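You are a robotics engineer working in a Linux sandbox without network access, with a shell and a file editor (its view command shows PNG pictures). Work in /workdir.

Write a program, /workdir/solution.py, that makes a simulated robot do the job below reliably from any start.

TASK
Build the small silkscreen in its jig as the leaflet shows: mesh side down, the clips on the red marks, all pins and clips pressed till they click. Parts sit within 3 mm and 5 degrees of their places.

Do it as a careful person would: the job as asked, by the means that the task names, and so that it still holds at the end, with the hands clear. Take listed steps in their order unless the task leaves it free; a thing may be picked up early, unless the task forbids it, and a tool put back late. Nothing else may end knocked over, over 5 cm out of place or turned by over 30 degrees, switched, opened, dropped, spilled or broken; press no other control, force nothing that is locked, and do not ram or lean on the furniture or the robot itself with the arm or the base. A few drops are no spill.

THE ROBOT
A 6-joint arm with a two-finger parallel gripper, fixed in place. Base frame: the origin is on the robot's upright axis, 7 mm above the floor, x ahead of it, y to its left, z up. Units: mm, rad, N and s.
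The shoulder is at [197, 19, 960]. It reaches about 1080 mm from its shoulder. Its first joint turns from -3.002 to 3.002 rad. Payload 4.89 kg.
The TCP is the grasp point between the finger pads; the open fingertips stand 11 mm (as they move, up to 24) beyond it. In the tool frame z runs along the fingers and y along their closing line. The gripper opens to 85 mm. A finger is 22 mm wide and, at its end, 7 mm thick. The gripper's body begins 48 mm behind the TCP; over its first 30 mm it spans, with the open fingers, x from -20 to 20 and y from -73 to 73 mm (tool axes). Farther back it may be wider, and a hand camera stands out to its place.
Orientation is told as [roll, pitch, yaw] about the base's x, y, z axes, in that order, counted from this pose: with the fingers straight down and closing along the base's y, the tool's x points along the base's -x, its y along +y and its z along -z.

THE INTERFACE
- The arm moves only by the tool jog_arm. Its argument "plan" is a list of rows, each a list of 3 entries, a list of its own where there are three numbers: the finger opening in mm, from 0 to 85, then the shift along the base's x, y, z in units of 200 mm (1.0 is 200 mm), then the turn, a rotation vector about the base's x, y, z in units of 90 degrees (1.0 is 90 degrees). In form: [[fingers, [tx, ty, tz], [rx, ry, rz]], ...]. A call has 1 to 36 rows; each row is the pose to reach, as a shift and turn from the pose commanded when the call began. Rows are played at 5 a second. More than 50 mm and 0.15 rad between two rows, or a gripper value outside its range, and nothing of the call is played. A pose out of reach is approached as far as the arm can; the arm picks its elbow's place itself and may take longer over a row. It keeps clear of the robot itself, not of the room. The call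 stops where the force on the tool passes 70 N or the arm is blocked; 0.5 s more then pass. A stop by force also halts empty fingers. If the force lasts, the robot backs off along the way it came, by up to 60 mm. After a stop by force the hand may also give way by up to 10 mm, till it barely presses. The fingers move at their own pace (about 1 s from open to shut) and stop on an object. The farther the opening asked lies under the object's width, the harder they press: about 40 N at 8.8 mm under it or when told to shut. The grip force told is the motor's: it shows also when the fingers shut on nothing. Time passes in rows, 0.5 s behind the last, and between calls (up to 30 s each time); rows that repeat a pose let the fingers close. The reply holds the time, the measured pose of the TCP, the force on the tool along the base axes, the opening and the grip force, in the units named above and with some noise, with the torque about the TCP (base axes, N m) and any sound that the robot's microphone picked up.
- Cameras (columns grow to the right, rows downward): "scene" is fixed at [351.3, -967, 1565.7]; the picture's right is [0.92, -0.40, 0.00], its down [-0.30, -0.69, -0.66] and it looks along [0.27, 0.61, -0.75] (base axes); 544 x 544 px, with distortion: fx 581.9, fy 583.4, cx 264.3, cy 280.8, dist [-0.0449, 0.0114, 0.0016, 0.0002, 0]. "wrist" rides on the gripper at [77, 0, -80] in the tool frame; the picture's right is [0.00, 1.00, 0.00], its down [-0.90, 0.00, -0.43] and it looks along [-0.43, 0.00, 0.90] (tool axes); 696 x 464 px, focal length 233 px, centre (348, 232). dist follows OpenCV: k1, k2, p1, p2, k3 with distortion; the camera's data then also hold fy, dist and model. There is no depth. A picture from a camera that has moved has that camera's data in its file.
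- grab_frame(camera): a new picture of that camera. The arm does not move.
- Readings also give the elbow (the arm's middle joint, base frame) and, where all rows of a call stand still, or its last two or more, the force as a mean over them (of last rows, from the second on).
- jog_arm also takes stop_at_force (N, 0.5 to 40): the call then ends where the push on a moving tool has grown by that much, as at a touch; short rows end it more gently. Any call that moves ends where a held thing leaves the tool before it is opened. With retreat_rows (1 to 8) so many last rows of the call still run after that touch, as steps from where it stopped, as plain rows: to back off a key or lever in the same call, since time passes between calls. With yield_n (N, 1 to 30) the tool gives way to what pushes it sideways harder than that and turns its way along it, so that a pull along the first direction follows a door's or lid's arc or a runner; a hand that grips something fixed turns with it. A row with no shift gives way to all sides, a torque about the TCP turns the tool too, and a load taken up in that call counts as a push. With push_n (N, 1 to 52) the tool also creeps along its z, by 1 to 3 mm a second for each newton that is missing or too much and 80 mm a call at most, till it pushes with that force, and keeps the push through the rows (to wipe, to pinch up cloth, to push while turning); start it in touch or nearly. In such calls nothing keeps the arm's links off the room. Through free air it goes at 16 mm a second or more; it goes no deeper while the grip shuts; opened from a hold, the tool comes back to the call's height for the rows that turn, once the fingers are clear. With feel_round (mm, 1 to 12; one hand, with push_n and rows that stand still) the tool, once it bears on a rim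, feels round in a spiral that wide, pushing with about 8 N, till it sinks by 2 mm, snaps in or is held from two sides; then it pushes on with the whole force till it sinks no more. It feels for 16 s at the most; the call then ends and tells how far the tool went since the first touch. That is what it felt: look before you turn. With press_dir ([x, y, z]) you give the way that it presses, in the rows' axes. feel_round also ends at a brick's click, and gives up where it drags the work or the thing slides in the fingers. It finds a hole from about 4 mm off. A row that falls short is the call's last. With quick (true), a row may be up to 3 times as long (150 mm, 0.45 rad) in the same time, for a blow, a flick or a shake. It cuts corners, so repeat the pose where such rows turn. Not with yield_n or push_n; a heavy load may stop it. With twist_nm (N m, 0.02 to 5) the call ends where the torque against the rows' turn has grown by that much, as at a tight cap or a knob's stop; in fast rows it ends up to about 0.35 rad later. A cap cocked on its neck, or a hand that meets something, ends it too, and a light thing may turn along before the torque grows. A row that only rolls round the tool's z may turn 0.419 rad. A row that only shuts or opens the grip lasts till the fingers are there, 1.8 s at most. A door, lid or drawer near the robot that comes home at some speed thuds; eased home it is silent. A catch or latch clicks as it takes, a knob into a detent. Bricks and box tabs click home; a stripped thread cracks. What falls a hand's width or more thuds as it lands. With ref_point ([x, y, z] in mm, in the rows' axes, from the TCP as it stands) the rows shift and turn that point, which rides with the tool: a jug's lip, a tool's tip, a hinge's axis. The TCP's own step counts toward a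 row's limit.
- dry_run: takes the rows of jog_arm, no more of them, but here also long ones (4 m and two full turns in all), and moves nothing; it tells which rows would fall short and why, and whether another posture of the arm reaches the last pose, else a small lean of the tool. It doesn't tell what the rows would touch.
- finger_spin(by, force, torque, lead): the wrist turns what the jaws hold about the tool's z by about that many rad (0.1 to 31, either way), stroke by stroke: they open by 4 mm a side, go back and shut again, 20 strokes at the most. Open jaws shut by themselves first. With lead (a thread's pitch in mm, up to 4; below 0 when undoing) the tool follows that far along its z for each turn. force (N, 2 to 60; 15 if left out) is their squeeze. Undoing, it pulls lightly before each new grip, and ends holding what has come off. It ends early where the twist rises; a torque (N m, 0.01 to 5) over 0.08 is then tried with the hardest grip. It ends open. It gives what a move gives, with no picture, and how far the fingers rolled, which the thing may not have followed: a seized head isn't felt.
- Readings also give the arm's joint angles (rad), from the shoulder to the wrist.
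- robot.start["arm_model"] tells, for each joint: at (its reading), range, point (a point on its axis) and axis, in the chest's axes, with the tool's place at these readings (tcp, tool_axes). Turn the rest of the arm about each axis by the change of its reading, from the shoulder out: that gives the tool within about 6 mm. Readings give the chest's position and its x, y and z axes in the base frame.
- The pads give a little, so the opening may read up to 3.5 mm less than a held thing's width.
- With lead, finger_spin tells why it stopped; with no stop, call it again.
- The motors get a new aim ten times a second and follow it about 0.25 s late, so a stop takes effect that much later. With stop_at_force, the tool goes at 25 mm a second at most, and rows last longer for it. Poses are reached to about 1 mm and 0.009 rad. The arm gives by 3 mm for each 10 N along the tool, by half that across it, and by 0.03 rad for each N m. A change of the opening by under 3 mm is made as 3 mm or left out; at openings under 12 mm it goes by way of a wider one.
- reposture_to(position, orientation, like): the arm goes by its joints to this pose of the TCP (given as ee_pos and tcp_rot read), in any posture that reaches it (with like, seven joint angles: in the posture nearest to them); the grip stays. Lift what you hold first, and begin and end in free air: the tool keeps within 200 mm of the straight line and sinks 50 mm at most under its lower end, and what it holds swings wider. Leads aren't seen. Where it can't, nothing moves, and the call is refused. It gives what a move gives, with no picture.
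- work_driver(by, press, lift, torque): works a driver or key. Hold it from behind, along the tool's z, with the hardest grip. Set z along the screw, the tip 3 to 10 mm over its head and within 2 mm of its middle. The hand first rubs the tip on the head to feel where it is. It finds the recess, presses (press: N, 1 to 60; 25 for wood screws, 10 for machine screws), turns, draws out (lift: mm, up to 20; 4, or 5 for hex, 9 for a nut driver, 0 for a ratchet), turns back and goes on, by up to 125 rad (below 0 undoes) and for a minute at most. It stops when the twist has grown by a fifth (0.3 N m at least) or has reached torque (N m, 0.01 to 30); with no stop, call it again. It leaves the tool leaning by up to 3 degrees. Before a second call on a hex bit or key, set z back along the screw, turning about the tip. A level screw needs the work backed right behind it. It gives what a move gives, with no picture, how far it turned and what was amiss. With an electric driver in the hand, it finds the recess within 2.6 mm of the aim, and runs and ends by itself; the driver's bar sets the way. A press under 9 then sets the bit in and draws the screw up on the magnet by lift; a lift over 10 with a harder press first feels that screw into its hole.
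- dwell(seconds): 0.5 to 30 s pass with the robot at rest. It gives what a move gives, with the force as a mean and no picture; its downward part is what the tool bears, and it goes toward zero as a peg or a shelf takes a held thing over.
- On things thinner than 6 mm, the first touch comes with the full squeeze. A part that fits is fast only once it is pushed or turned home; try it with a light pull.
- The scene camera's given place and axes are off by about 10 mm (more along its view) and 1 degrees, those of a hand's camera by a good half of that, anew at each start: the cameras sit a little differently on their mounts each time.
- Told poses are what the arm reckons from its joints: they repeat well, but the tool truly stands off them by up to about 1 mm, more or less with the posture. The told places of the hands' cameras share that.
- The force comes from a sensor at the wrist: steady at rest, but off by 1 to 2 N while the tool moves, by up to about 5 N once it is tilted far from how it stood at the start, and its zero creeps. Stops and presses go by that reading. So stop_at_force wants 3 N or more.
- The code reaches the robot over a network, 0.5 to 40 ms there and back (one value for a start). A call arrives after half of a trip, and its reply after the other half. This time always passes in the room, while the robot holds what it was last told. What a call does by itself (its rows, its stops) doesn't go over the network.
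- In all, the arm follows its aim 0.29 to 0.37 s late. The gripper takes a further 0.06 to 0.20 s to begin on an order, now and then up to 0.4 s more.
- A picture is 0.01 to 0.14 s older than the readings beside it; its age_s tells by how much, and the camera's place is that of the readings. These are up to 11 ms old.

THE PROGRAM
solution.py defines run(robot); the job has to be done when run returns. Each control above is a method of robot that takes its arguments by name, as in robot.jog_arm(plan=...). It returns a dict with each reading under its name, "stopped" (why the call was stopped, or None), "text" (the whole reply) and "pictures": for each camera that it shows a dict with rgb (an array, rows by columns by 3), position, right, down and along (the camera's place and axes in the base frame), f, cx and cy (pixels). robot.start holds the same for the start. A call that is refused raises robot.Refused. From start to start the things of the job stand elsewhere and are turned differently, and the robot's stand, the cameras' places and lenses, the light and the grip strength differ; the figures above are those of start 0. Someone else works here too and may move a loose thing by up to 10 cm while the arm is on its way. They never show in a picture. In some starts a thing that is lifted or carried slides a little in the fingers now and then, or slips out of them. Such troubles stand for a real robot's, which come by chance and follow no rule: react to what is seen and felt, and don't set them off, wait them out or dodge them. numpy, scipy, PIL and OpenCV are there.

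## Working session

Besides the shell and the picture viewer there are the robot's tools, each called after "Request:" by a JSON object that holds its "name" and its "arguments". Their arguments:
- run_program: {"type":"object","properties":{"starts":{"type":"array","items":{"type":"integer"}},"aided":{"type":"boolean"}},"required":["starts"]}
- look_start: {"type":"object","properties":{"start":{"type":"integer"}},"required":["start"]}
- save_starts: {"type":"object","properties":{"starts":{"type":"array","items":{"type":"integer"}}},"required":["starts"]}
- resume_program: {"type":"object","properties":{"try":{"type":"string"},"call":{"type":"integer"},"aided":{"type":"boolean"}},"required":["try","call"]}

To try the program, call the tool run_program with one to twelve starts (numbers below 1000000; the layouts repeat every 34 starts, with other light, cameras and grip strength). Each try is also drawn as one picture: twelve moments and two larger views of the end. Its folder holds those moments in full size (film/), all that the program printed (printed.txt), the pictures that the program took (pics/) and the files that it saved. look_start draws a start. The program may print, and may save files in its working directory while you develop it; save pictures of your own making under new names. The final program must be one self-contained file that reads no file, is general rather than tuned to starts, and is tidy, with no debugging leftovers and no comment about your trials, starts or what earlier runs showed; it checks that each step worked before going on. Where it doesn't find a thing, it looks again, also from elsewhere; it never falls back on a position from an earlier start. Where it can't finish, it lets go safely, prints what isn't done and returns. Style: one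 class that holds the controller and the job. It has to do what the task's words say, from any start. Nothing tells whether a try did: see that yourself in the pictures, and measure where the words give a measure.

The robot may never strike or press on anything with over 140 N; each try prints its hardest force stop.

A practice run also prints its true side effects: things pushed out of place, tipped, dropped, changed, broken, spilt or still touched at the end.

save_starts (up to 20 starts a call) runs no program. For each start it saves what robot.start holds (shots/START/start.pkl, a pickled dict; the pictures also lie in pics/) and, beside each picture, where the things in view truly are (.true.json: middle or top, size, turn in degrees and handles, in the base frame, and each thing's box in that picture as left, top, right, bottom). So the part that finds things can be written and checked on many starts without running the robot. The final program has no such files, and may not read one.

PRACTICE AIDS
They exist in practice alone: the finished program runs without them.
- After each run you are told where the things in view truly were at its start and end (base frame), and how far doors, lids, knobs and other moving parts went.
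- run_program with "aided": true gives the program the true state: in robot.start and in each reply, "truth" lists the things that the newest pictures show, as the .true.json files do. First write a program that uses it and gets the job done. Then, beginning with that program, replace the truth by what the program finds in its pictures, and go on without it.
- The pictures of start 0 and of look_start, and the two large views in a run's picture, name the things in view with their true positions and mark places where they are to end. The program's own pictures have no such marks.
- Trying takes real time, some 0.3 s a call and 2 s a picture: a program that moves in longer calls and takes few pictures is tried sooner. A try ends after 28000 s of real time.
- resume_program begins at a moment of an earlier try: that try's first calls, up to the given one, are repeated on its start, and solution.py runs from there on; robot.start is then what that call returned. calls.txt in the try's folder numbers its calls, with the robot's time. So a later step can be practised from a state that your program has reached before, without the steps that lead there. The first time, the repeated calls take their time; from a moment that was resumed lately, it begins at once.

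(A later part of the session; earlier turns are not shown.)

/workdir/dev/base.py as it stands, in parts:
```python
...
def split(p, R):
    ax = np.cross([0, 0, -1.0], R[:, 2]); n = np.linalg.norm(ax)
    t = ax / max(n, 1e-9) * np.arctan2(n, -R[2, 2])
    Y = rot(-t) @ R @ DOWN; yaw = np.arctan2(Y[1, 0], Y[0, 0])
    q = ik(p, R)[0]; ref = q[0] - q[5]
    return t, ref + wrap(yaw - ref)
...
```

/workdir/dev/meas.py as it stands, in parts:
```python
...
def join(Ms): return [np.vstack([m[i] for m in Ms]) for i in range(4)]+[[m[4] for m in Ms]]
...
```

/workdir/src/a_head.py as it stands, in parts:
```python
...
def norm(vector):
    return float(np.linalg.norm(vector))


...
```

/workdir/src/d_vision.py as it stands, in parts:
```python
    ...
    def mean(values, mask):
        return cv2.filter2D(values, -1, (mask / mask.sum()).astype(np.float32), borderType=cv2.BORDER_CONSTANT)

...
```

View /workdir/runs/051_start347/film.png

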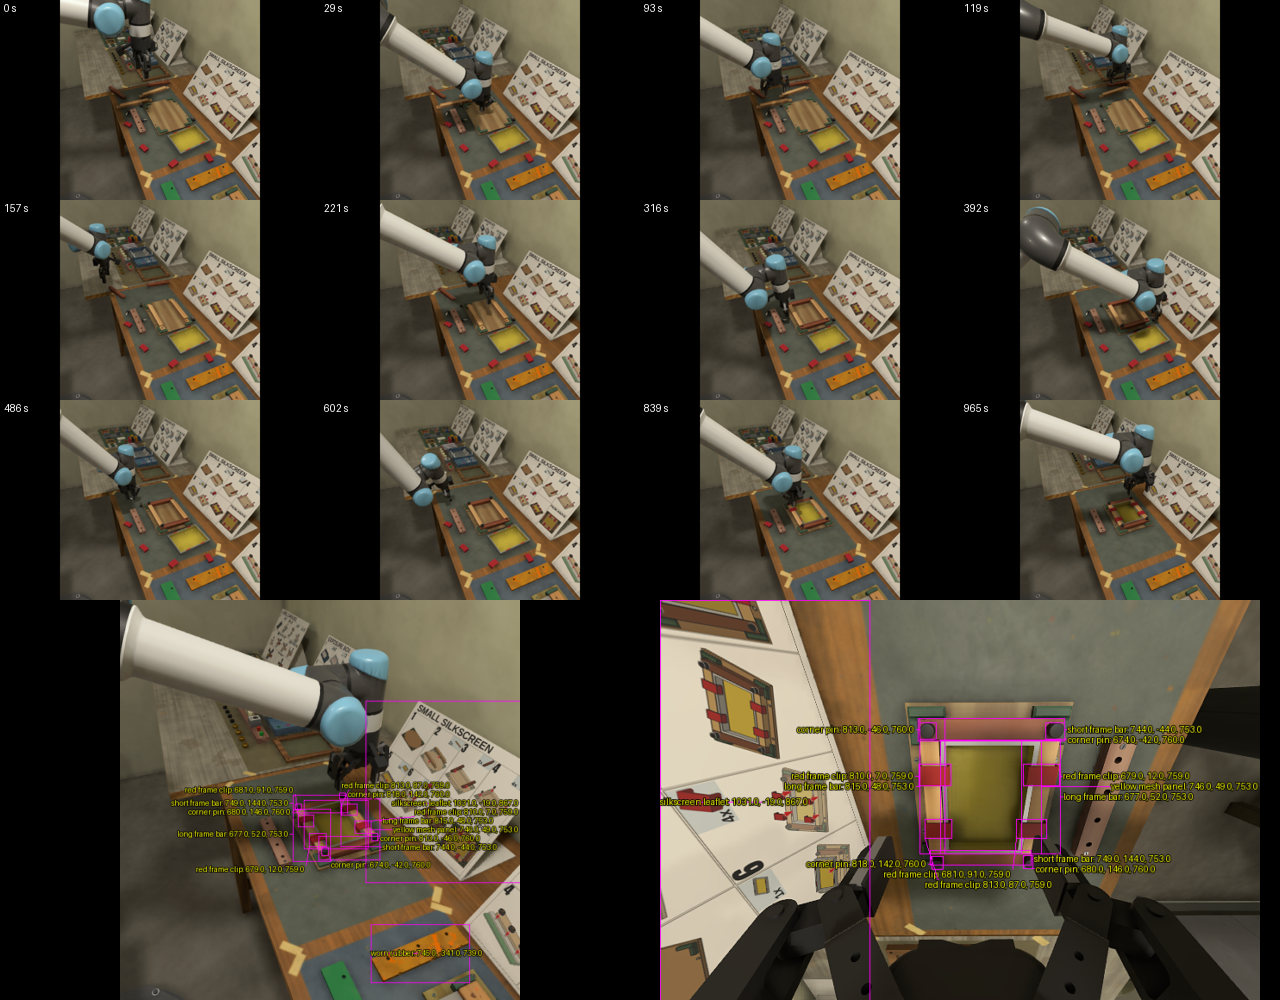

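```bash
cd /workdir && cat > dev/tol.py <<'EOF'
import numpy as np
# long, short, long, short, panel: x y z turn; pins: x y z; clips: x y z turn
D = {
188:"739 -557 758 -94;676 -459 758 -4;602 -548 758 -93;665 -647 758 -4;670 -553 758 87;596 -642 765;745 -463 765;607 -455 765;734 -651 765;733 -597 764 -94;738 -517 764 87;607 -509 764 -94;602 -589 764 86",
189:"548 -626 750 -91;615 -721 750 -1;686 -628 750 -91;619 -533 750 179;617 -628 750 -91;546 -720 756;688 -534 756;684 -722 756;550 -532 756;684 -589 756 -91;551 -667 756 88;682 -669 756 89;553 -587 756 -91",
190:"546 -524 754 -87;610 -427 754 -177;684 -518 754 -87;620 -615 754 -177;615 -520 754 -87;679 -424 760;689 -611 760;541 -430 760;551 -618 760;551 -563 760 93;682 -557 760 93;678 -477 760 93;547 -483 760 93",
191:"725 -517 764 -95;665 -417 764 -6;587 -504 764 -96;647 -604 764 -5;656 -510 764 -96;734 -424 770;597 -410 770;578 -598 770;716 -611 770;586 -543 769 -96;725 -476 769 85;717 -556 769 -96;594 -463 769 84",
192:"541 -492 753 -134;526 -608 753 136;640 -588 753 46;656 -472 753 136;590 -540 753 -134;705 -520 760;476 -560 760;576 -656 760;605 -424 760;515 -523 759 46;665 -556 759 -134;570 -465 759 46;610 -614 759 -134",
193:"456 496 756 0;362 565 756 90;455 634 756 0;550 566 756 90;455 565 756 0;362 496 763;361 634 763;550 497 763;549 635 763;496 499 762 -180;495 630 762 -180;415 630 762 0;416 499 762 0",
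194:"382 670 767 6;482 610 767 -84;396 532 767 -174;295 591 767 -84;388 600 767 6;489 541 774;288 660 774;302 523 774;475 679 774;435 539 773 6;355 531 773 -174;342 662 773 6;422 669 773 6",
195:"717 -402 756 -87;644 -312 756 -177;579 -409 756 -87;652 -499 756 -177;648 -405 756 93;583 -503 762;713 -308 762;721 -496 762;575 -315 762;711 -362 761 93;580 -368 761 93;584 -448 761 92;715 -442 761 93",
196:"838 -439 755 94;776 -537 754 4;701 -449 755 -86;763 -350 754 4;770 -444 755 -86;832 -345 761;694 -355 761;707 -542 761;845 -532 761;702 -409 760 94;838 -480 760 94;707 -489 760 94;833 -400 760 -86",
197:"619 -418 760 -87;684 -321 760 -178;757 -412 760 -87;693 -509 760 -177;688 -415 760 -87;623 -512 766;753 -318 766;761 -506 766;615 -324 766;621 -378 765 93;756 -451 765 92;752 -372 765 -88;625 -458 765 93",
198:"699 -557 754 -91;632 -462 754 -1;561 -555 754 89;629 -650 754 -1;631 -555 754 -91;560 -649 761;698 -651 761;563 -461 761;701 -463 761;566 -514 760 89;565 -594 760 89;697 -516 760 -91;696 -596 760 -91",
199:"667 -496 760 -89;737 -589 760 -179;805 -493 760 -89;735 -400 760 -179;736 -495 760 -89;804 -399 766;669 -590 766;807 -587 766;802 -534 765 -89;801 -454 765 91;669 -456 765 -89;670 -536 765 90",
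340:"763 -389 752 -85;687 -301 752 5;625 -400 752 95;701 -488 752 -176;693 -394 752 -85;633 -494 759;755 -296 759;770 -483 759;618 -306 759;755 -349 758 95;625 -360 758 95;631 -439 758 -85;762 -429 758 -85",
341:"513 514 758 3;604 588 758 93;508 652 758 -178;416 579 758 92;510 584 758 3;414 648 765;602 656 765;420 510 765;607 519 765;547 651 764 2;467 648 764 2;473 517 764 -178;553 520 764 -178",
342:"662 -581 749 -95;602 -480 749 -5;525 -568 749 -95;585 -668 749 -5;593 -574 749 -95;671 -487 756;516 -661 756;653 -674 756;533 -474 756;662 -540 755 -96;654 -620 755 -96;524 -608 755 84;531 -528 755 85",
343:"541 -559 766 -88;608 -463 766 -179;679 -555 766 91;613 -651 766 -179;610 -557 766 -89;677 -461 772;682 -649 772;539 -465 772;544 -653 772;676 -595 772 -88;674 -515 772 -88;545 -598 772 -88;543 -518 772 -89",
344:"706 -511 751 -85;646 -611 750 5;569 -523 751 -85;629 -423 750 5;637 -517 751 95;561 -429 757;577 -616 757;698 -417 757;715 -604 757;699 -472 756 95;568 -483 756 95;575 -562 756 95;706 -551 756 -85",
345:"407 548 758 -173;306 606 758 -83;391 685 758 -173;492 628 758 -83;398 616 758 -173;297 674 764;501 560 765;314 537 764;484 696 764;351 677 764 -173;366 547 764 -173;446 556 764 -174;430 686 764 -173",
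346:"463 641 762 -179;558 574 761 -89;465 503 762 1;370 571 761 -89;464 572 762 1;559 505 768;369 640 768;371 502 768;557 643 768;423 637 767 -179;424 506 767 -179;503 638 767 -179;504 507 767 1",
347:"815 48 753 88;744 -44 753 178;677 52 753 -92;749 144 753 178;746 49 753 -92;813 -46 760;674 -42 760;680 146 760;818 142 760;681 91 759 88;813 87 759 88;810 7 759 -92;679 12 759 88",
348:"750 -471 751 -87;676 -381 751 3;612 -478 751 -87;687 -569 751 3;681 -474 751 -87;618 -572 758;755 -565 758;607 -385 758;745 -377 758;618 -518 757 93;749 -510 757 -87;613 -438 757 -87;744 -431 757 -87",
349:"584 -549 759 -92;649 -646 759 -2;722 -555 759 88;657 -458 759 178;653 -552 759 -92;587 -455 766;580 -643 766;718 -649 766;725 -461 766;717 -594 765 -92;586 -589 765 88;720 -514 765 -92;589 -509 765 -92",
350:"631 -502 753 -85;692 -403 753 -175;768 -491 753 95;707 -591 753 -176;700 -496 753 -85;776 -585 759;623 -409 759;638 -596 759;760 -398 759;638 -541 758 95;762 -451 758 -85;631 -462 758 95;768 -530 758 -85",
351:"603 -677 754 -96;525 -763 754 -6;466 -662 754 84;545 -576 754 -6;534 -669 754 84;593 -770 760;614 -583 760;477 -568 760;456 -755 760;604 -636 760 84;473 -622 760 84;595 -716 760 84;465 -701 760 84",
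}
for s, t in D.items():
    r = [list(map(float, p.split())) for p in t.split(';')]
    c = np.mean([p[:2] for p in r[:4]], 0); ex = np.subtract(r[1][:2], r[3][:2]); ex /= np.linalg.norm(ex); ey = np.array([-ex[1], ex[0]])
    a = np.degrees(np.arctan2(ex[1], ex[0])); h = np.mean([p[2] for p in r[:4]])
    nom = [(0, 69), (94, 0), (0, 69), (94, 0), (0, 0)] + [(94, 69) if len(p) == 3 else (40, 65.6) for p in r[5:]]
    off = [np.linalg.norm(abs(np.array([(p[:2] - c) @ ex, (p[:2] - c) @ ey])) - n) for p, n in zip(r, nom)]
    turn = [abs((p[3] - a + 45) % 90 - 45) for p in r if len(p) == 4]
    print(s, len(r), 'parts, worst %.1f mm %.1f deg' % (max(off), max(turn)), 'pins +', {p[2] - h for p in r if len(p) == 3}, 'clips +', {p[2] - h for p in r[-4:]})
EOF
python dev/tol.py | sed 's/np.float64//g'
cat > dev/resurvey.py <<'EOF'
import sys, glob, re
for d in sorted(glob.glob(f'/workdir/runs/{sys.argv[1]}_*')):
    rows = [l.split() for l in open(d + '/calls.txt')]
    s = ''.join('g' if r[3] == 'grab_frame' else 'j' for r in rows)
    found = [(m.start() + 1, rows[m.start()][1], m.group().count('g'), s[max(0, m.start() - 18):m.start()]) for m in re.finditer(r'(g+j{1,2}){13,}', s)][1:]
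    print(d.split('/')[-1], found)
EOF
python dev/resurvey.py 051; ls runs/051_start347/pics | head -5
```

```text
188 13 parts, worst 0.8 mm 0.7 deg pins + {(7.0)} clips + {(6.0)}
189 13 parts, worst 1.6 mm 0.8 deg pins + {(6.0)} clips + {(6.0)}
190 13 parts, worst 1.6 mm 0.0 deg pins + {(6.0)} clips + {(6.0)}
191 13 parts, worst 1.5 mm 0.5 deg pins + {(6.0)} clips + {(5.0)}
192 13 parts, worst 1.2 mm 0.3 deg pins + {(7.0)} clips + {(6.0)}
193 13 parts, worst 1.1 mm 0.3 deg pins + {(7.0)} clips + {(6.0)}
194 13 parts, worst 1.1 mm 0.2 deg pins + {(7.0)} clips + {(6.0)}
195 13 parts, worst 1.1 mm 0.6 deg pins + {(6.0)} clips + {(5.0)}
196 13 parts, worst 1.1 mm 0.0 deg pins + {(6.5)} clips + {(5.5)}
197 13 parts, worst 0.9 mm 0.7 deg pins + {(6.0)} clips + {(5.0)}
198 13 parts, worst 1.4 mm 0.1 deg pins + {(7.0)} clips + {(6.0)}
199 12 parts, worst 1.3 mm 0.6 deg pins + {(6.0)} clips + {(5.0)}
340 13 parts, worst 1.6 mm 0.7 deg pins + {(7.0)} clips + {(6.0)}
341 13 parts, worst 1.3 mm 0.7 deg pins + {(7.0)} clips + {(6.0)}
342 13 parts, worst 1.2 mm 0.8 deg pins + {(7.0)} clips + {(6.0)}
343 13 parts, worst 1.0 mm 0.5 deg pins + {(6.0)} clips + {(6.0)}
344 13 parts, worst 1.1 mm 0.2 deg pins + {(6.5)} clips + {(5.5)}
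345 13 parts, worst 1.2 mm 0.7 deg pins + {(6.0), (7.0)} clips + {(6.0)}
346 13 parts, worst 1.1 mm 0.1 deg pins + {(6.5)} clips + {(5.5)}
347 13 parts, worst 1.5 mm 0.5 deg pins + {(7.0)} clips + {(6.0)}
348 13 parts, worst 0.9 mm 0.3 deg pins + {(7.0)} clips + {(6.0)}
349 13 parts, worst 1.1 mm 0.4 deg pins + {(7.0)} clips + {(6.0)}
350 13 parts, worst 1.4 mm 0.6 deg pins + {(6.0)} clips + {(5.0)}
351 13 parts, worst 1.3 mm 0.1 deg pins + {(6.0)} clips + {(6.0)}
051_start340 [(306, '540.6', 20, 'jjgjjgjjgjgjjjjjjj')]
051_start341 [(75, '128.4', 20, 'gjjgjgjjgjgjjjjjjj')]
051_start342 [(417, '743.7', 18, 'jjjjjgjjgjgjjjjjjj')]
051_start343 []
051_start344 [(216, '396.2', 22, 'jjjgjjgjjgjjjjjjjj'), (270, '480.6', 22, 'jjgjgjjgjjgjjjjjjj')]
051_start345 []
051_start346 []
051_start347 [(77, '148.0', 27, 'jgjjgjgjjjjjgjjjjj'), (332, '624.6', 20, 'jjjgjjgjjgjjjjjjjj')]
051_start348 []
051_start349 [(97, '162.8', 22, 'gjjgjgjjgjgjjjjjjj')]
051_start350 []
051_start351 []
000_scene.json
000_scene.png
000_wrist.json
000_wrist.png
003_wrist.json
```

```bash
cd /workdir && python - <<'EOF'
import glob, cv2, numpy as np
tiles=[]
for d in sorted(glob.glob('runs/051_*')):
    im=cv2.imread(d+'/film.png')[600:1000,660:1260].copy()
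    cv2.putText(im,d[-3:],(10,30),0,1,(0,255,0),2); tiles.append(im)
cv2.imwrite('view/ends051.png',np.vstack([np.hstack(tiles[i:i+3]) for i in range(0,12,3)]))
EOF
```

```text
(no output)
```

View /workdir/view/ends051.png

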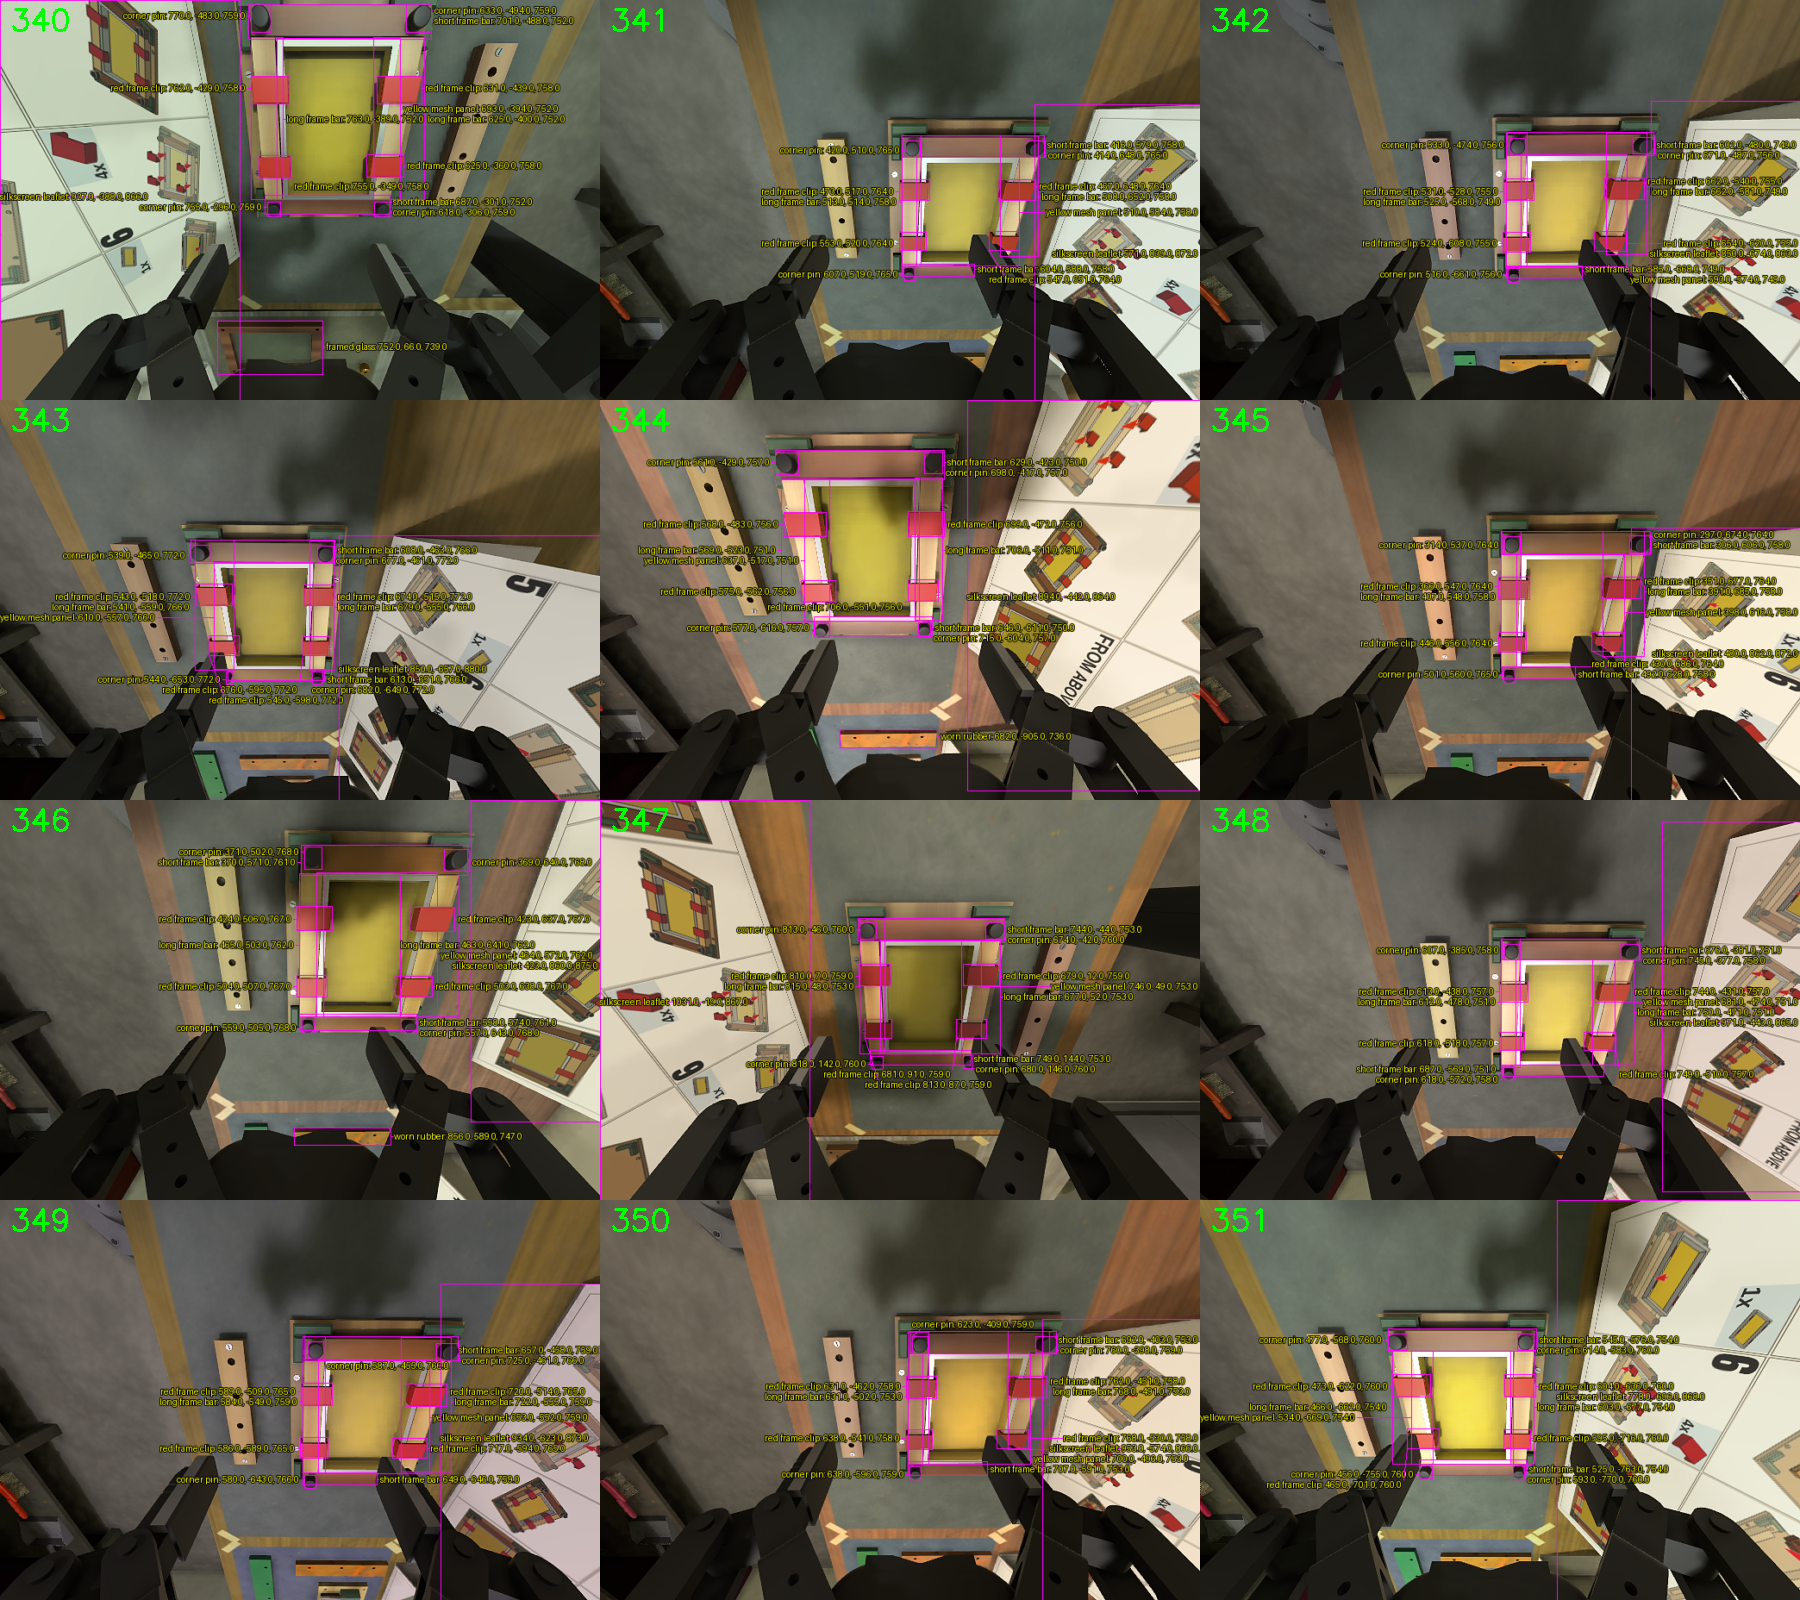

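Request:
{"name": "run_program", "arguments": {"starts": [199,352,353,354,355,356,357,370,371,372,373]}}

```text
start 199: the program ran to its end; ended at 814 s after 466 calls; force stops 1, the hardest at 70 N; side effects: none; picture: runs/052_start199/film.png
truly, at the start (base frame, mm): long frame bar middle [725.0, -342.0, 751.0], turned -4.0 degrees; short frame bar middle [546.0, -293.0, 751.0], turned -88.0 degrees; long frame bar middle [744.0, -291.0, 751.0], turned 0.0 degrees; short frame bar middle [590.0, -272.0, 751.0], turned -89.0 degrees; yellow mesh panel middle [803.0, -717.0, 751.0], turned -91.0 degrees; corner pin middle [771.0, -199.0, 748.0], turned -154.0 degrees; corner pin middle [519.0, -561.0, 749.0], turned 107.0 degrees; corner pin middle [528.0, -467.0, 748.0], turned 27.0 degrees; corner pin middle [709.0, -745.0, 748.0], turned 17.0 degrees; red frame clip middle [545.0, -655.0, 748.0], turned -141.0 degrees; red frame clip middle [692.0, -676.0, 748.0], turned -150.0 degrees; red frame clip middle [629.0, -656.0, 748.0], turned 177.0 degrees; red frame clip middle [606.0, -593.0, 748.0], turned -111.0 degrees
truly, at the end (base frame, mm): long frame bar middle [667.0, -496.0, 760.0], turned -89.0 degrees; short frame bar middle [738.0, -589.0, 760.0], turned 1.0 degrees; long frame bar middle [805.0, -494.0, 760.0], turned 91.0 degrees; short frame bar middle [734.0, -401.0, 760.0], turned -179.0 degrees; yellow mesh panel middle [736.0, -496.0, 760.0], turned -89.0 degrees; corner pin middle [803.0, -400.0, 766.0], turned -156.0 degrees; corner pin middle [669.0, -590.0, 766.0], turned -134.0 degrees; corner pin middle [807.0, -588.0, 766.0], turned -75.0 degrees; red frame clip middle [802.0, -535.0, 765.0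], turned 91.0 degrees; red frame clip middle [670.0, -457.0, 765.0], turned -89.0 degrees; red frame clip middle [801.0, -455.0, 765.0], turned -89.0 degrees; red frame clip middle [671.0, -537.0, 765.0], turned 91.0 degrees; silkscreen leaflet middle [977.0, -407.0, 873.0], turned -87.0 degrees; worn rubber middle [753.0, -885.0, 745.0], turned 1.0 degrees
The silkscreen is built.

start 352: the program ran to its end; ended at 697 s after 393 calls; force stops 0; side effects: none; picture: runs/052_start352/film.png
truly, at the start (base frame, mm): long frame bar middle [439.0, 547.0, 742.0], turned 97.0 degrees; short frame bar middle [287.0, 335.0, 742.0], turned 168.0 degrees; long frame bar middle [330.0, 533.0, 742.0], turned -57.0 degrees; short frame bar middle [377.0, 404.0, 742.0], turned 0.0 degrees; yellow mesh panel middle [827.0, 605.0, 742.0], turned 30.0 degrees; corner pin middle [680.0, 432.0, 739.0], turned 123.0 degrees; corner pin middle [494.0, 429.0, 740.0], turned 67.0 degrees; corner pin middle [594.0, 334.0, 739.0], turned 59.0 degrees; corner pin middle [503.0, 331.0, 739.0], turned -47.0 degrees; red frame clip middle [789.0, 422.0, 740.0], turned 46.0 degrees; red frame clip middle [860.0, 337.0, 740.0], turned -11.0 degrees; red frame clip middle [773.0, 355.0, 740.0], turned -119.0 degrees; red frame clip middle [868.0, 462.0, 740.0], turned 46.0 degrees
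truly, at the end (base frame, mm): long frame bar middle [598.0, 618.0, 751.0], turned 0.0 degrees; short frame bar middle [504.0, 550.0, 751.0], turned 90.0 degrees; long frame bar middle [598.0, 480.0, 751.0], turned 180.0 degrees; short frame bar middle [692.0, 549.0, 751.0], turned 90.0 degrees; yellow mesh panel middle [599.0, 550.0, 751.0], turned 0.0 degrees; corner pin middle [504.0, 481.0, 758.0], turned -139.0 degrees; corner pin middle [692.0, 618.0, 758.0], turned -156.0 degrees; corner pin middle [692.0, 480.0, 758.0], turned -45.0 degrees; corner pin middle [504.0, 619.0, 758.0], turned 135.0 degrees; red frame clip middle [558.0, 484.0, 757.0], turned 0.0 degrees; red frame clip middle [559.0, 615.0, 757.0], turned 0.0 degrees; red frame clip middle [639.0, 615.0, 757.0], turned 180.0 degrees; red frame clip middle [638.0, 484.0, 757.0], turned 0.0 degrees; silkscreen leaflet middle [605.0, 829.0, 865.0], turned 3.0 degrees; worn rubber middle [989.0, 556.0, 737.0], turned 90.0 degrees
The silkscreen is built.

start 353: the program ran to its end; ended at 673 s after 394 calls; force stops 0; side effects: none; picture: runs/052_start353/film.png
truly, at the start (base frame, mm): long frame bar middle [283.0, 552.0, 755.0], turned 89.0 degrees; short frame bar middle [419.0, 324.0, 755.0], turned 162.0 degrees; long frame bar middle [231.0, 553.0, 755.0], turned 89.0 degrees; short frame bar middle [221.0, 385.0, 755.0], turned -162.0 degrees; yellow mesh panel middle [716.0, 532.0, 756.0], turned -79.0 degrees; corner pin middle [567.0, 388.0, 752.0], turned 54.0 degrees; corner pin middle [303.0, 597.0, 754.0], turned -176.0 degrees; corner pin middle [151.0, 587.0, 752.0], turned 133.0 degrees; corner pin middle [508.0, 427.0, 752.0], turned 66.0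 degrees; red frame clip middle [625.0, 402.0, 753.0], turned 10.0 degrees; red frame clip middle [376.0, 425.0, 753.0], turned 105.0 degrees; red frame clip middle [740.0, 370.0, 753.0], turned -163.0 degrees; red frame clip middle [619.0, 323.0, 753.0], turned 151.0 degrees; silkscreen leaflet middle [425.0, 816.0, 878.0], turned 2.0 degrees
truly, at the end (base frame, mm): long frame bar middle [449.0, 610.0, 765.0], turned -1.0 degrees; short frame bar middle [353.0, 543.0, 764.0], turned 89.0 degrees; long frame bar middle [446.0, 472.0, 765.0], turned -1.0 degrees; short frame bar middle [541.0, 539.0, 764.0], turned -91.0 degrees; yellow mesh panel middle [447.0, 541.0, 765.0], turned 178.0 degrees; corner pin middle [540.0, 470.0, 771.0], turned -45.0 degrees; corner pin middle [543.0, 608.0, 771.0], turned 150.0 degrees; corner pin middle [355.0, 613.0, 771.0], turned 133.0 degrees; corner pin middle [352.0, 475.0, 771.0], turned -137.0 degrees; red frame clip middle [489.0, 605.0, 770.0], turned -2.0 degrees; red frame clip middle [409.0, 607.0, 770.0], turned 179.0 degrees; red frame clip middle [485.0, 474.0, 770.0], turned 179.0 degrees; red frame clip middle [406.0, 476.0, 770.0], turned 179.0 degrees; silkscreen leaflet middle [425.0, 816.0, 878.0], turned 2.0 degrees; framed glass middle [-5.0, 646.0, 751.0], turned 89.0 degrees
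The silkscreen is built.

start 354: the program ran to its end; ended at 999 s after 561 calls; force stops 0; side effects: none; picture: runs/052_start354/film.png
truly, at the start (base frame, mm): long frame bar middle [567.0, -502.0, 755.0], turned -2.0 degrees; short frame bar middle [373.0, -409.0, 755.0], turned -105.0 degrees; long frame bar middle [582.0, -425.0, 755.0], turned -16.0 degrees; short frame bar middle [437.0, -410.0, 755.0], turned -94.0 degrees; yellow mesh panel middle [571.0, -889.0, 755.0], turned -9.0 degrees; corner pin middle [373.0, -542.0, 752.0], turned -92.0 degrees; corner pin middle [351.0, -705.0, 752.0], turned 127.0 degrees; corner pin middle [374.0, -846.0, 752.0], turned 79.0 degrees; corner pin middle [393.0, -940.0, 752.0], turned -102.0 degrees; red frame clip middle [346.0, -780.0, 753.0], turned 28.0 degrees; red frame clip middle [430.0, -832.0, 753.0], turned -126.0 degrees; red frame clip middle [446.0, -699.0, 753.0], turned 19.0 degrees; red frame clip middle [446.0, -627.0, 753.0], turned -71.0 degrees
truly, at the end (base frame, mm): long frame bar middle [634.0, -648.0, 764.0], turned -94.0 degrees; short frame bar middle [571.0, -550.0, 764.0], turned 176.0 degrees; long frame bar middle [496.0, -639.0, 764.0], turned -94.0 degrees; short frame bar middle [559.0, -737.0, 764.0], turned 176.0 degrees; yellow mesh panel middle [564.0, -643.0, 764.0], turned -94.0 degrees; corner pin middle [640.0, -554.0, 771.0], turned 104.0 degrees; corner pin middle [490.0, -733.0, 771.0], turned -157.0 degrees; corner pin middle [627.0, -741.0, 771.0], turned 158.0 degrees; corner pin middle [502.0, -545.0, 771.0], turned 132.0 degrees; red frame clip middle [632.0, -607.0, 770.0], turned 86.0 degrees; red frame clip middle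 [627.0, -687.0, 770.0], turned -93.0 degrees; red frame clip middle [501.0, -598.0, 770.0], turned 87.0 degrees; red frame clip middle [496.0, -678.0, 770.0], turned 86.0 degrees; silkscreen leaflet middle [836.0, -661.0, 878.0], turned -81.0 degrees
The silkscreen is built.

start 355: the program ran to its end; ended at 867 s after 502 calls; force stops 0; side effects: none; picture: runs/052_start355/film.png
truly, at the start (base frame, mm): long frame bar middle [624.0, -213.0, 756.0], turned 1.0 degrees; short frame bar middle [429.0, -267.0, 756.0], turned -82.0 degrees; long frame bar middle [650.0, -258.0, 756.0], turned 0.0 degrees; short frame bar middle [492.0, -278.0, 756.0], turned -90.0 degrees; yellow mesh panel middle [583.0, -715.0, 756.0], turned -3.0 degrees; corner pin middle [650.0, -308.0, 752.0], turned 87.0 degrees; corner pin middle [607.0, -361.0, 756.0], turned 107.0 degrees; corner pin middle [760.0, -508.0, 754.0], turned 160.0 degrees; corner pin middle [489.0, -446.0, 752.0], turned -103.0 degrees; red frame clip middle [397.0, -474.0, 753.0], turned -119.0 degrees; red frame clip middle [418.0, -709.0, 753.0], turned -59.0 degrees; red frame clip middle [446.0, -619.0, 753.0], turned 143.0 degrees; red frame clip middle [501.0, -500.0, 753.0], turned 91.0 degrees
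truly, at the end (base frame, mm): long frame bar middle [693.0, -486.0, 765.0], turned -88.0 degrees; short frame bar middle [621.0, -394.0, 765.0], turned -178.0 degrees; long frame bar middle [555.0, -491.0, 765.0], turned -88.0 degrees; short frame bar middle [626.0, -582.0, 765.0], turned -178.0 degrees; yellow mesh panel middle [623.0, -488.0, 765.0], turned 92.0 degrees; corner pin middle [558.0, -584.0, 771.0], turned -114.0 degrees; corner pin middle [690.0, -392.0, 771.0], turned 17.0 degrees; corner pin middle [552.0, -397.0, 771.0], turned 67.0 degrees; corner pin middle [696.0, -580.0, 771.0], turned 109.0 degrees; red frame clip middle [556.0, -450.0, 770.0], turned -87.0 degrees; red frame clip middle [690.0, -526.0, 770.0], turned -89.0 degrees; red frame clip middle [559.0, -530.0, 770.0], turned 92.0 degrees; red frame clip middle [687.0, -446.0, 770.0], turned -88.0 degrees; silkscreen leaflet middle [870.0, -520.0, 878.0], turned -85.0 degrees; worn rubber middle [645.0, -879.0, 750.0], turned 2.0 degrees
The silkscreen is built.

start 356: the program ran to its end; ended at 777 s after 444 calls; force stops 0; side effects: none; picture: runs/052_start356/film.png
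truly, at the start (base frame, mm): long frame bar middle [601.0, -362.0, 753.0], turned -7.0 degrees; short frame bar middle [473.0, -237.0, 753.0], turned 94.0 degrees; long frame bar middle [610.0, -298.0, 753.0], turned 0.0 degrees; short frame bar middle [591.0, -245.0, 753.0], turned -175.0 degrees; yellow mesh panel middle [549.0, -761.0, 754.0], turned 11.0 degrees; corner pin middle [394.0, -559.0, 750.0], turned -59.0 degrees; corner pin middle [535.0, -190.0, 751.0], turned 138.0 degrees; corner pin middle [393.0, -292.0, 750.0], turned 83.0 degrees; corner pin middle [573.0, -650.0, 750.0], turned -66.0 degrees; red frame clip middle [387.0, -710.0, 751.0], turned -2.0 degrees; red frame clip middle [598.0, -659.0, 751.0], turned -77.0 degrees; red frame clip middle [695.0, -661.0, 751.0], turned -94.0 degrees; red frame clip middle [377.0, -775.0, 751.0], turned -178.0 degrees
truly, at the end (base frame, mm): long frame bar middle [662.0, -512.0, 763.0], turned -90.0 degrees; short frame bar middle [593.0, -418.0, 762.0], turned 180.0 degrees; long frame bar middle [524.0, -512.0, 763.0], turned -90.0 degrees; short frame bar middle [593.0, -607.0, 762.0], turned 180.0 degrees; yellow mesh panel middle [592.0, -512.0, 763.0], turned -90.0 degrees; corner pin middle [524.0, -418.0, 769.0], turned 134.0 degrees; corner pin middle [662.0, -418.0, 769.0], turned 69.0 degrees; corner pin middle [524.0, -606.0, 769.0], turned -135.0 degrees; corner pin middle [662.0, -606.0, 769.0], turned -61.0 degrees; red frame clip middle [658.0, -472.0, 768.0], turned 90.0 degrees; red frame clip middle [527.0, -552.0, 768.0], turned -90.0 degrees; red frame clip middle [527.0, -472.0, 768.0], turned -90.0 degrees; red frame clip middle [658.0, -552.0, 768.0], turned -90.0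 degrees; silkscreen leaflet middle [853.0, -454.0, 876.0], turned -93.0 degrees
The silkscreen is built.

start 357: the program ran to its end; ended at 694 s after 394 calls; force stops 1, the hardest at 70 N; side effects: none; picture: runs/052_start357/film.png
truly, at the start (base frame, mm): long frame bar middle [692.0, -367.0, 742.0], turned -4.0 degrees; short frame bar middle [461.0, -301.0, 742.0], turned -93.0 degrees; long frame bar middle [668.0, -316.0, 742.0], turned -1.0 degrees; short frame bar middle [723.0, -275.0, 742.0], turned 0.0 degrees; yellow mesh panel middle [715.0, -766.0, 742.0], turned -83.0 degrees; corner pin middle [724.0, -398.0, 739.0], turned -153.0 degrees; corner pin middle [517.0, -714.0, 740.0], turned -41.0 degrees; corner pin middle [525.0, -345.0, 739.0], turned 60.0 degrees; corner pin middle [546.0, -509.0, 739.0], turned 179.0 degrees; red frame clip middle [440.0, -505.0, 740.0], turned -111.0 degrees; red frame clip middle [582.0, -689.0, 740.0], turned -99.0 degrees; red frame clip middle [465.0, -781.0, 740.0], turned 124.0 degrees; red frame clip middle [531.0, -794.0, 740.0], turned -38.0 degrees; brass thumb nut middle [573.0, -4.0, 740.0], turned -92.0 degrees; green pilot lens middle [646.0, 24.0, 758.0], turned -92.0 degrees; brass thumb nut middle [575.0, 52.0, 740.0], turned -92.0 degrees
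truly, at the end (base frame, mm): long frame bar middle [601.0, -537.0, 751.0], turned -92.0 degrees; short frame bar middle [673.0, -446.0, 751.0], turned -2.0 degrees; long frame bar middle [738.0, -542.0, 751.0], turned 88.0 degrees; short frame bar middle [666.0, -634.0, 751.0], turned -2.0 degrees; yellow mesh panel middle [669.0, -540.0, 751.0], turned -92.0 degrees; corner pin middle [735.0, -636.0, 758.0], turned -13.0 degrees; corner pin middle [742.0, -448.0, 758.0], turned 21.0 degrees; corner pin middle [597.0, -631.0, 758.0], turned -137.0 degrees; corner pin middle [604.0, -443.0, 758.0], turned 133.0 degrees; red frame clip middle [605.0, -497.0, 757.0], turned -93.0 degrees; red frame clip middle [602.0, -577.0, 757.0], turned -92.0 degrees; red frame clip middle [736.0, -502.0, 757.0], turned -92.0 degrees; red frame clip middle [733.0, -582.0, 757.0], turned -92.0 degrees; silkscreen leaflet middle [928.0, -555.0, 865.0], turned -98.0 degrees; framed glass middle [780.0, -88.0, 738.0], turned -2.0 degrees
The silkscreen is built.

start 370: the program ran to its end; ended at 837 s after 464 calls; force stops 0; side effects: none; picture: runs/052_start370/film.png
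truly, at the start (base frame, mm): long frame bar middle [584.0, -314.0, 750.0], turned -1.0 degrees; short frame bar middle [387.0, -167.0, 750.0], turned 98.0 degrees; long frame bar middle [603.0, -227.0, 750.0], turned 20.0 degrees; short frame bar middle [449.0, -265.0, 750.0], turned -89.0 degrees; yellow mesh panel middle [671.0, -723.0, 750.0], turned -178.0 degrees; corner pin middle [381.0, -284.0, 747.0], turned -130.0 degrees; corner pin middle [503.0, -700.0, 748.0], turned 172.0 degrees; corner pin middle [394.0, -592.0, 747.0], turned -3.0 degrees; corner pin middle [466.0, -779.0, 747.0], turned 134.0 degrees; red frame clip middle [408.0, -732.0, 747.0], turned 68.0 degrees; red frame clip middle [443.0, -548.0, 747.0], turned 167.0 degrees; red frame clip middle [506.0, -628.0, 747.0], turned 53.0 degrees; red frame clip middle [455.0, -414.0, 747.0], turned 110.0 degrees; green pilot lens middle [555.0, 75.0, 766.0], turned -93.0 degrees; brass thumb nut middle [481.0, 48.0, 747.0], turned -93.0 degrees; framed glass middle [687.0, -39.0, 746.0], turned -3.0 degrees
truly, at the end (base frame, mm): long frame bar middle [639.0, -493.0, 759.0], turned -93.0 degrees; short frame bar middle [574.0, -395.0, 759.0], turned 177.0 degrees; long frame bar middle [501.0, -486.0, 759.0], turned -93.0 degrees; short frame bar middle [565.0, -583.0, 759.0], turned -3.0 degrees; yellow mesh panel middle [569.0, -488.0, 759.0], turned -93.0 degrees; corner pin middle [505.0, -392.0, 765.0], turned 123.0 degrees; corner pin middle [634.0, -587.0, 765.0], turned -138.0 degrees; corner pin middle [496.0, -580.0, 765.0], turned -143.0 degrees; corner pin middle [643.0, -399.0, 765.0], turned 67.0 degrees; red frame clip middle [637.0, -452.0, 765.0], turned -93.0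 degrees; red frame clip middle [506.0, -445.0, 765.0], turned 87.0 degrees; red frame clip middle [501.0, -525.0, 765.0], turned 87.0 degrees; red frame clip middle [632.0, -531.0, 765.0], turned -93.0 degrees; silkscreen leaflet middle [831.0, -404.0, 873.0], turned -99.0 degrees; worn rubber middle [561.0, -880.0, 744.0], turned -3.0 degrees
The silkscreen is built.

start 371: the program ran to its end; ended at 772 s after 432 calls; force stops 0; side effects: none; picture: runs/052_start371/film.png
truly, at the start (base frame, mm): long frame bar middle [204.0, 609.0, 755.0], turned 95.0 degrees; short frame bar middle [144.0, 440.0, 755.0], turned -6.0 degrees; long frame bar middle [165.0, 596.0, 755.0], turned 96.0 degrees; short frame bar middle [102.0, 560.0, 755.0], turned 102.0 degrees; yellow mesh panel middle [619.0, 757.0, 755.0], turned -74.0 degrees; corner pin middle [405.0, 420.0, 752.0], turned -141.0 degrees; corner pin middle [558.0, 411.0, 753.0], turned -116.0 degrees; corner pin middle [237.0, 600.0, 753.0], turned 176.0 degrees; corner pin middle [321.0, 725.0, 752.0], turned 159.0 degrees; red frame clip middle [229.0, 385.0, 753.0], turned 54.0 degrees; red frame clip middle [636.0, 572.0, 753.0], turned -38.0 degrees; red frame clip middle [538.0, 551.0, 753.0], turned 70.0 degrees; red frame clip middle [613.0, 473.0, 753.0], turned -115.0 degrees
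truly, at the end (base frame, mm): long frame bar middle [362.0, 686.0, 764.0], turned 6.0 degrees; short frame bar middle [275.0, 609.0, 764.0], turned -84.0 degrees; long frame bar middle [376.0, 549.0, 764.0], turned 6.0 degrees; short frame bar middle [463.0, 627.0, 764.0], turned 95.0 degrees; yellow mesh panel middle [368.0, 618.0, 764.0], turned -175.0 degrees; corner pin middle [282.0, 540.0, 771.0], turned -152.0 degrees; corner pin middle [469.0, 558.0, 771.0], turned -53.0 degrees; corner pin middle [268.0, 677.0, 771.0], turned 132.0 degrees; corner pin middle [455.0, 696.0, 771.0], turned 167.0 degrees; red frame clip middle [335.0, 549.0, 770.0], turned 6.0 degrees; red frame clip middle [402.0, 687.0, 770.0], turned 5.0 degrees; red frame clip middle [322.0, 679.0, 770.0], turned 6.0 degrees; red frame clip middle [414.0, 557.0, 770.0], turned -175.0 degrees; silkscreen leaflet middle [293.0, 881.0, 878.0], turned -3.0 degrees
The silkscreen is built.

start 372: the program ran to its end; ended at 810 s after 449 calls; force stops 0; side effects: none; picture: runs/052_start372/film.png
truly, at the start (base frame, mm): long frame bar middle [586.0, -422.0, 757.0], turned -7.0 degrees; short frame bar middle [401.0, -442.0, 757.0], turned 95.0 degrees; long frame bar middle [719.0, -327.0, 757.0], turned 176.0 degrees; short frame bar middle [582.0, -269.0, 757.0], turned 82.0 degrees; yellow mesh panel middle [613.0, -869.0, 757.0], turned 90.0 degrees; corner pin middle [392.0, -627.0, 753.0], turned -117.0 degrees; corner pin middle [458.0, -307.0, 755.0], turned -177.0 degrees; corner pin middle [424.0, -787.0, 753.0], turned 125.0 degrees; corner pin middle [372.0, -782.0, 753.0], turned 67.0 degrees; red frame clip middle [521.0, -745.0, 754.0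], turned 166.0 degrees; red frame clip middle [468.0, -875.0, 754.0], turned -101.0 degrees; red frame clip middle [406.0, -694.0, 754.0], turned 44.0 degrees; red frame clip middle [394.0, -862.0, 754.0], turned 115.0 degrees
truly, at the end (base frame, mm): long frame bar middle [679.0, -611.0, 766.0], turned -96.0 degrees; short frame bar middle [601.0, -697.0, 766.0], turned 174.0 degrees; long frame bar middle [543.0, -596.0, 766.0], turned 84.0 degrees; short frame bar middle [621.0, -510.0, 766.0], turned -6.0 degrees; yellow mesh panel middle [610.0, -604.0, 766.0], turned 84.0 degrees; corner pin middle [669.0, -705.0, 772.0], turned 131.0 degrees; corner pin middle [690.0, -518.0, 772.0], turned 46.0 degrees; corner pin middle [532.0, -689.0, 772.0], turned -109.0 degrees; corner pin middle [553.0, -502.0, 772.0], turned 147.0 degrees; red frame clip middle [541.0, -637.0, 771.0], turned -96.0 degrees; red frame clip middle [671.0, -651.0, 771.0], turned -96.0 degrees; red frame clip middle [549.0, -557.0, 771.0], turned 83.0 degrees; red frame clip middle [680.0, -572.0, 771.0], turned 84.0 degrees; silkscreen leaflet middle [849.0, -627.0, 879.0], turned -95.0 degrees; framed glass middle [756.0, -162.0, 753.0], turned -6.0 degrees
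The silkscreen is built.

start 373: the program ran to its end; ended at 931 s after 543 calls; force stops 1, the hardest at 70 N; side effects: none; picture: runs/052_start373/film.png
truly, at the start (base frame, mm): long frame bar middle [533.0, -441.0, 742.0], turned -12.0 degrees; short frame bar middle [382.0, -313.0, 742.0], turned -117.0 degrees; long frame bar middle [586.0, -367.0, 742.0], turned -17.0 degrees; short frame bar middle [629.0, -303.0, 742.0], turned 174.0 degrees; yellow mesh panel middle [566.0, -841.0, 743.0], turned 81.0 degrees; corner pin middle [544.0, -737.0, 739.0], turned 166.0 degrees; corner pin middle [339.0, -878.0, 740.0], turned 118.0 degrees; corner pin middle [432.0, -855.0, 739.0], turned 25.0 degrees; corner pin middle [421.0, -553.0, 739.0], turned -140.0 degrees; red frame clip middle [464.0, -766.0, 740.0], turned 56.0 degrees; red frame clip middle [385.0, -760.0, 740.0], turned -34.0 degrees; red frame clip middle [325.0, -503.0, 740.0], turned 37.0 degrees; red frame clip middle [343.0, -641.0, 740.0], turned 138.0 degrees; brass thumb nut middle [491.0, -53.0, 740.0], turned -96.0 degrees; green pilot lens middle [566.0, -29.0, 758.0], turned -96.0 degrees; framed glass middle [692.0, -151.0, 738.0], turned -6.0 degrees
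truly, at the end (base frame, mm): long frame bar middle [621.0, -601.0, 752.0], turned -96.0 degrees; short frame bar middle [561.0, -500.0, 751.0], turned 174.0 degrees; long frame bar middle [483.0, -587.0, 752.0], turned -96.0 degrees; short frame bar middle [543.0, -687.0, 751.0], turned 174.0 degrees; yellow mesh panel middle [552.0, -593.0, 752.0], turned 84.0 degrees; corner pin middle [493.0, -493.0, 758.0], turned -96.0 degrees; corner pin middle [611.0, -694.0, 758.0], turned 98.0 degrees; corner pin middle [474.0, -680.0, 758.0], turned -132.0 degrees; corner pin middle [630.0, -507.0, 758.0], turned 22.0 degrees; red frame clip middle [614.0, -640.0, 757.0], turned -96.0 degrees; red frame clip middle [622.0, -560.0, 757.0], turned -95.0 degrees; red frame clip middle [483.0, -627.0, 757.0], turned -96.0 degrees; red frame clip middle [491.0, -547.0, 757.0], turned -96.0 degrees; silkscreen leaflet middle [816.0, -682.0, 865.0], turned -86.0 degrees
The silkscreen is built.
```

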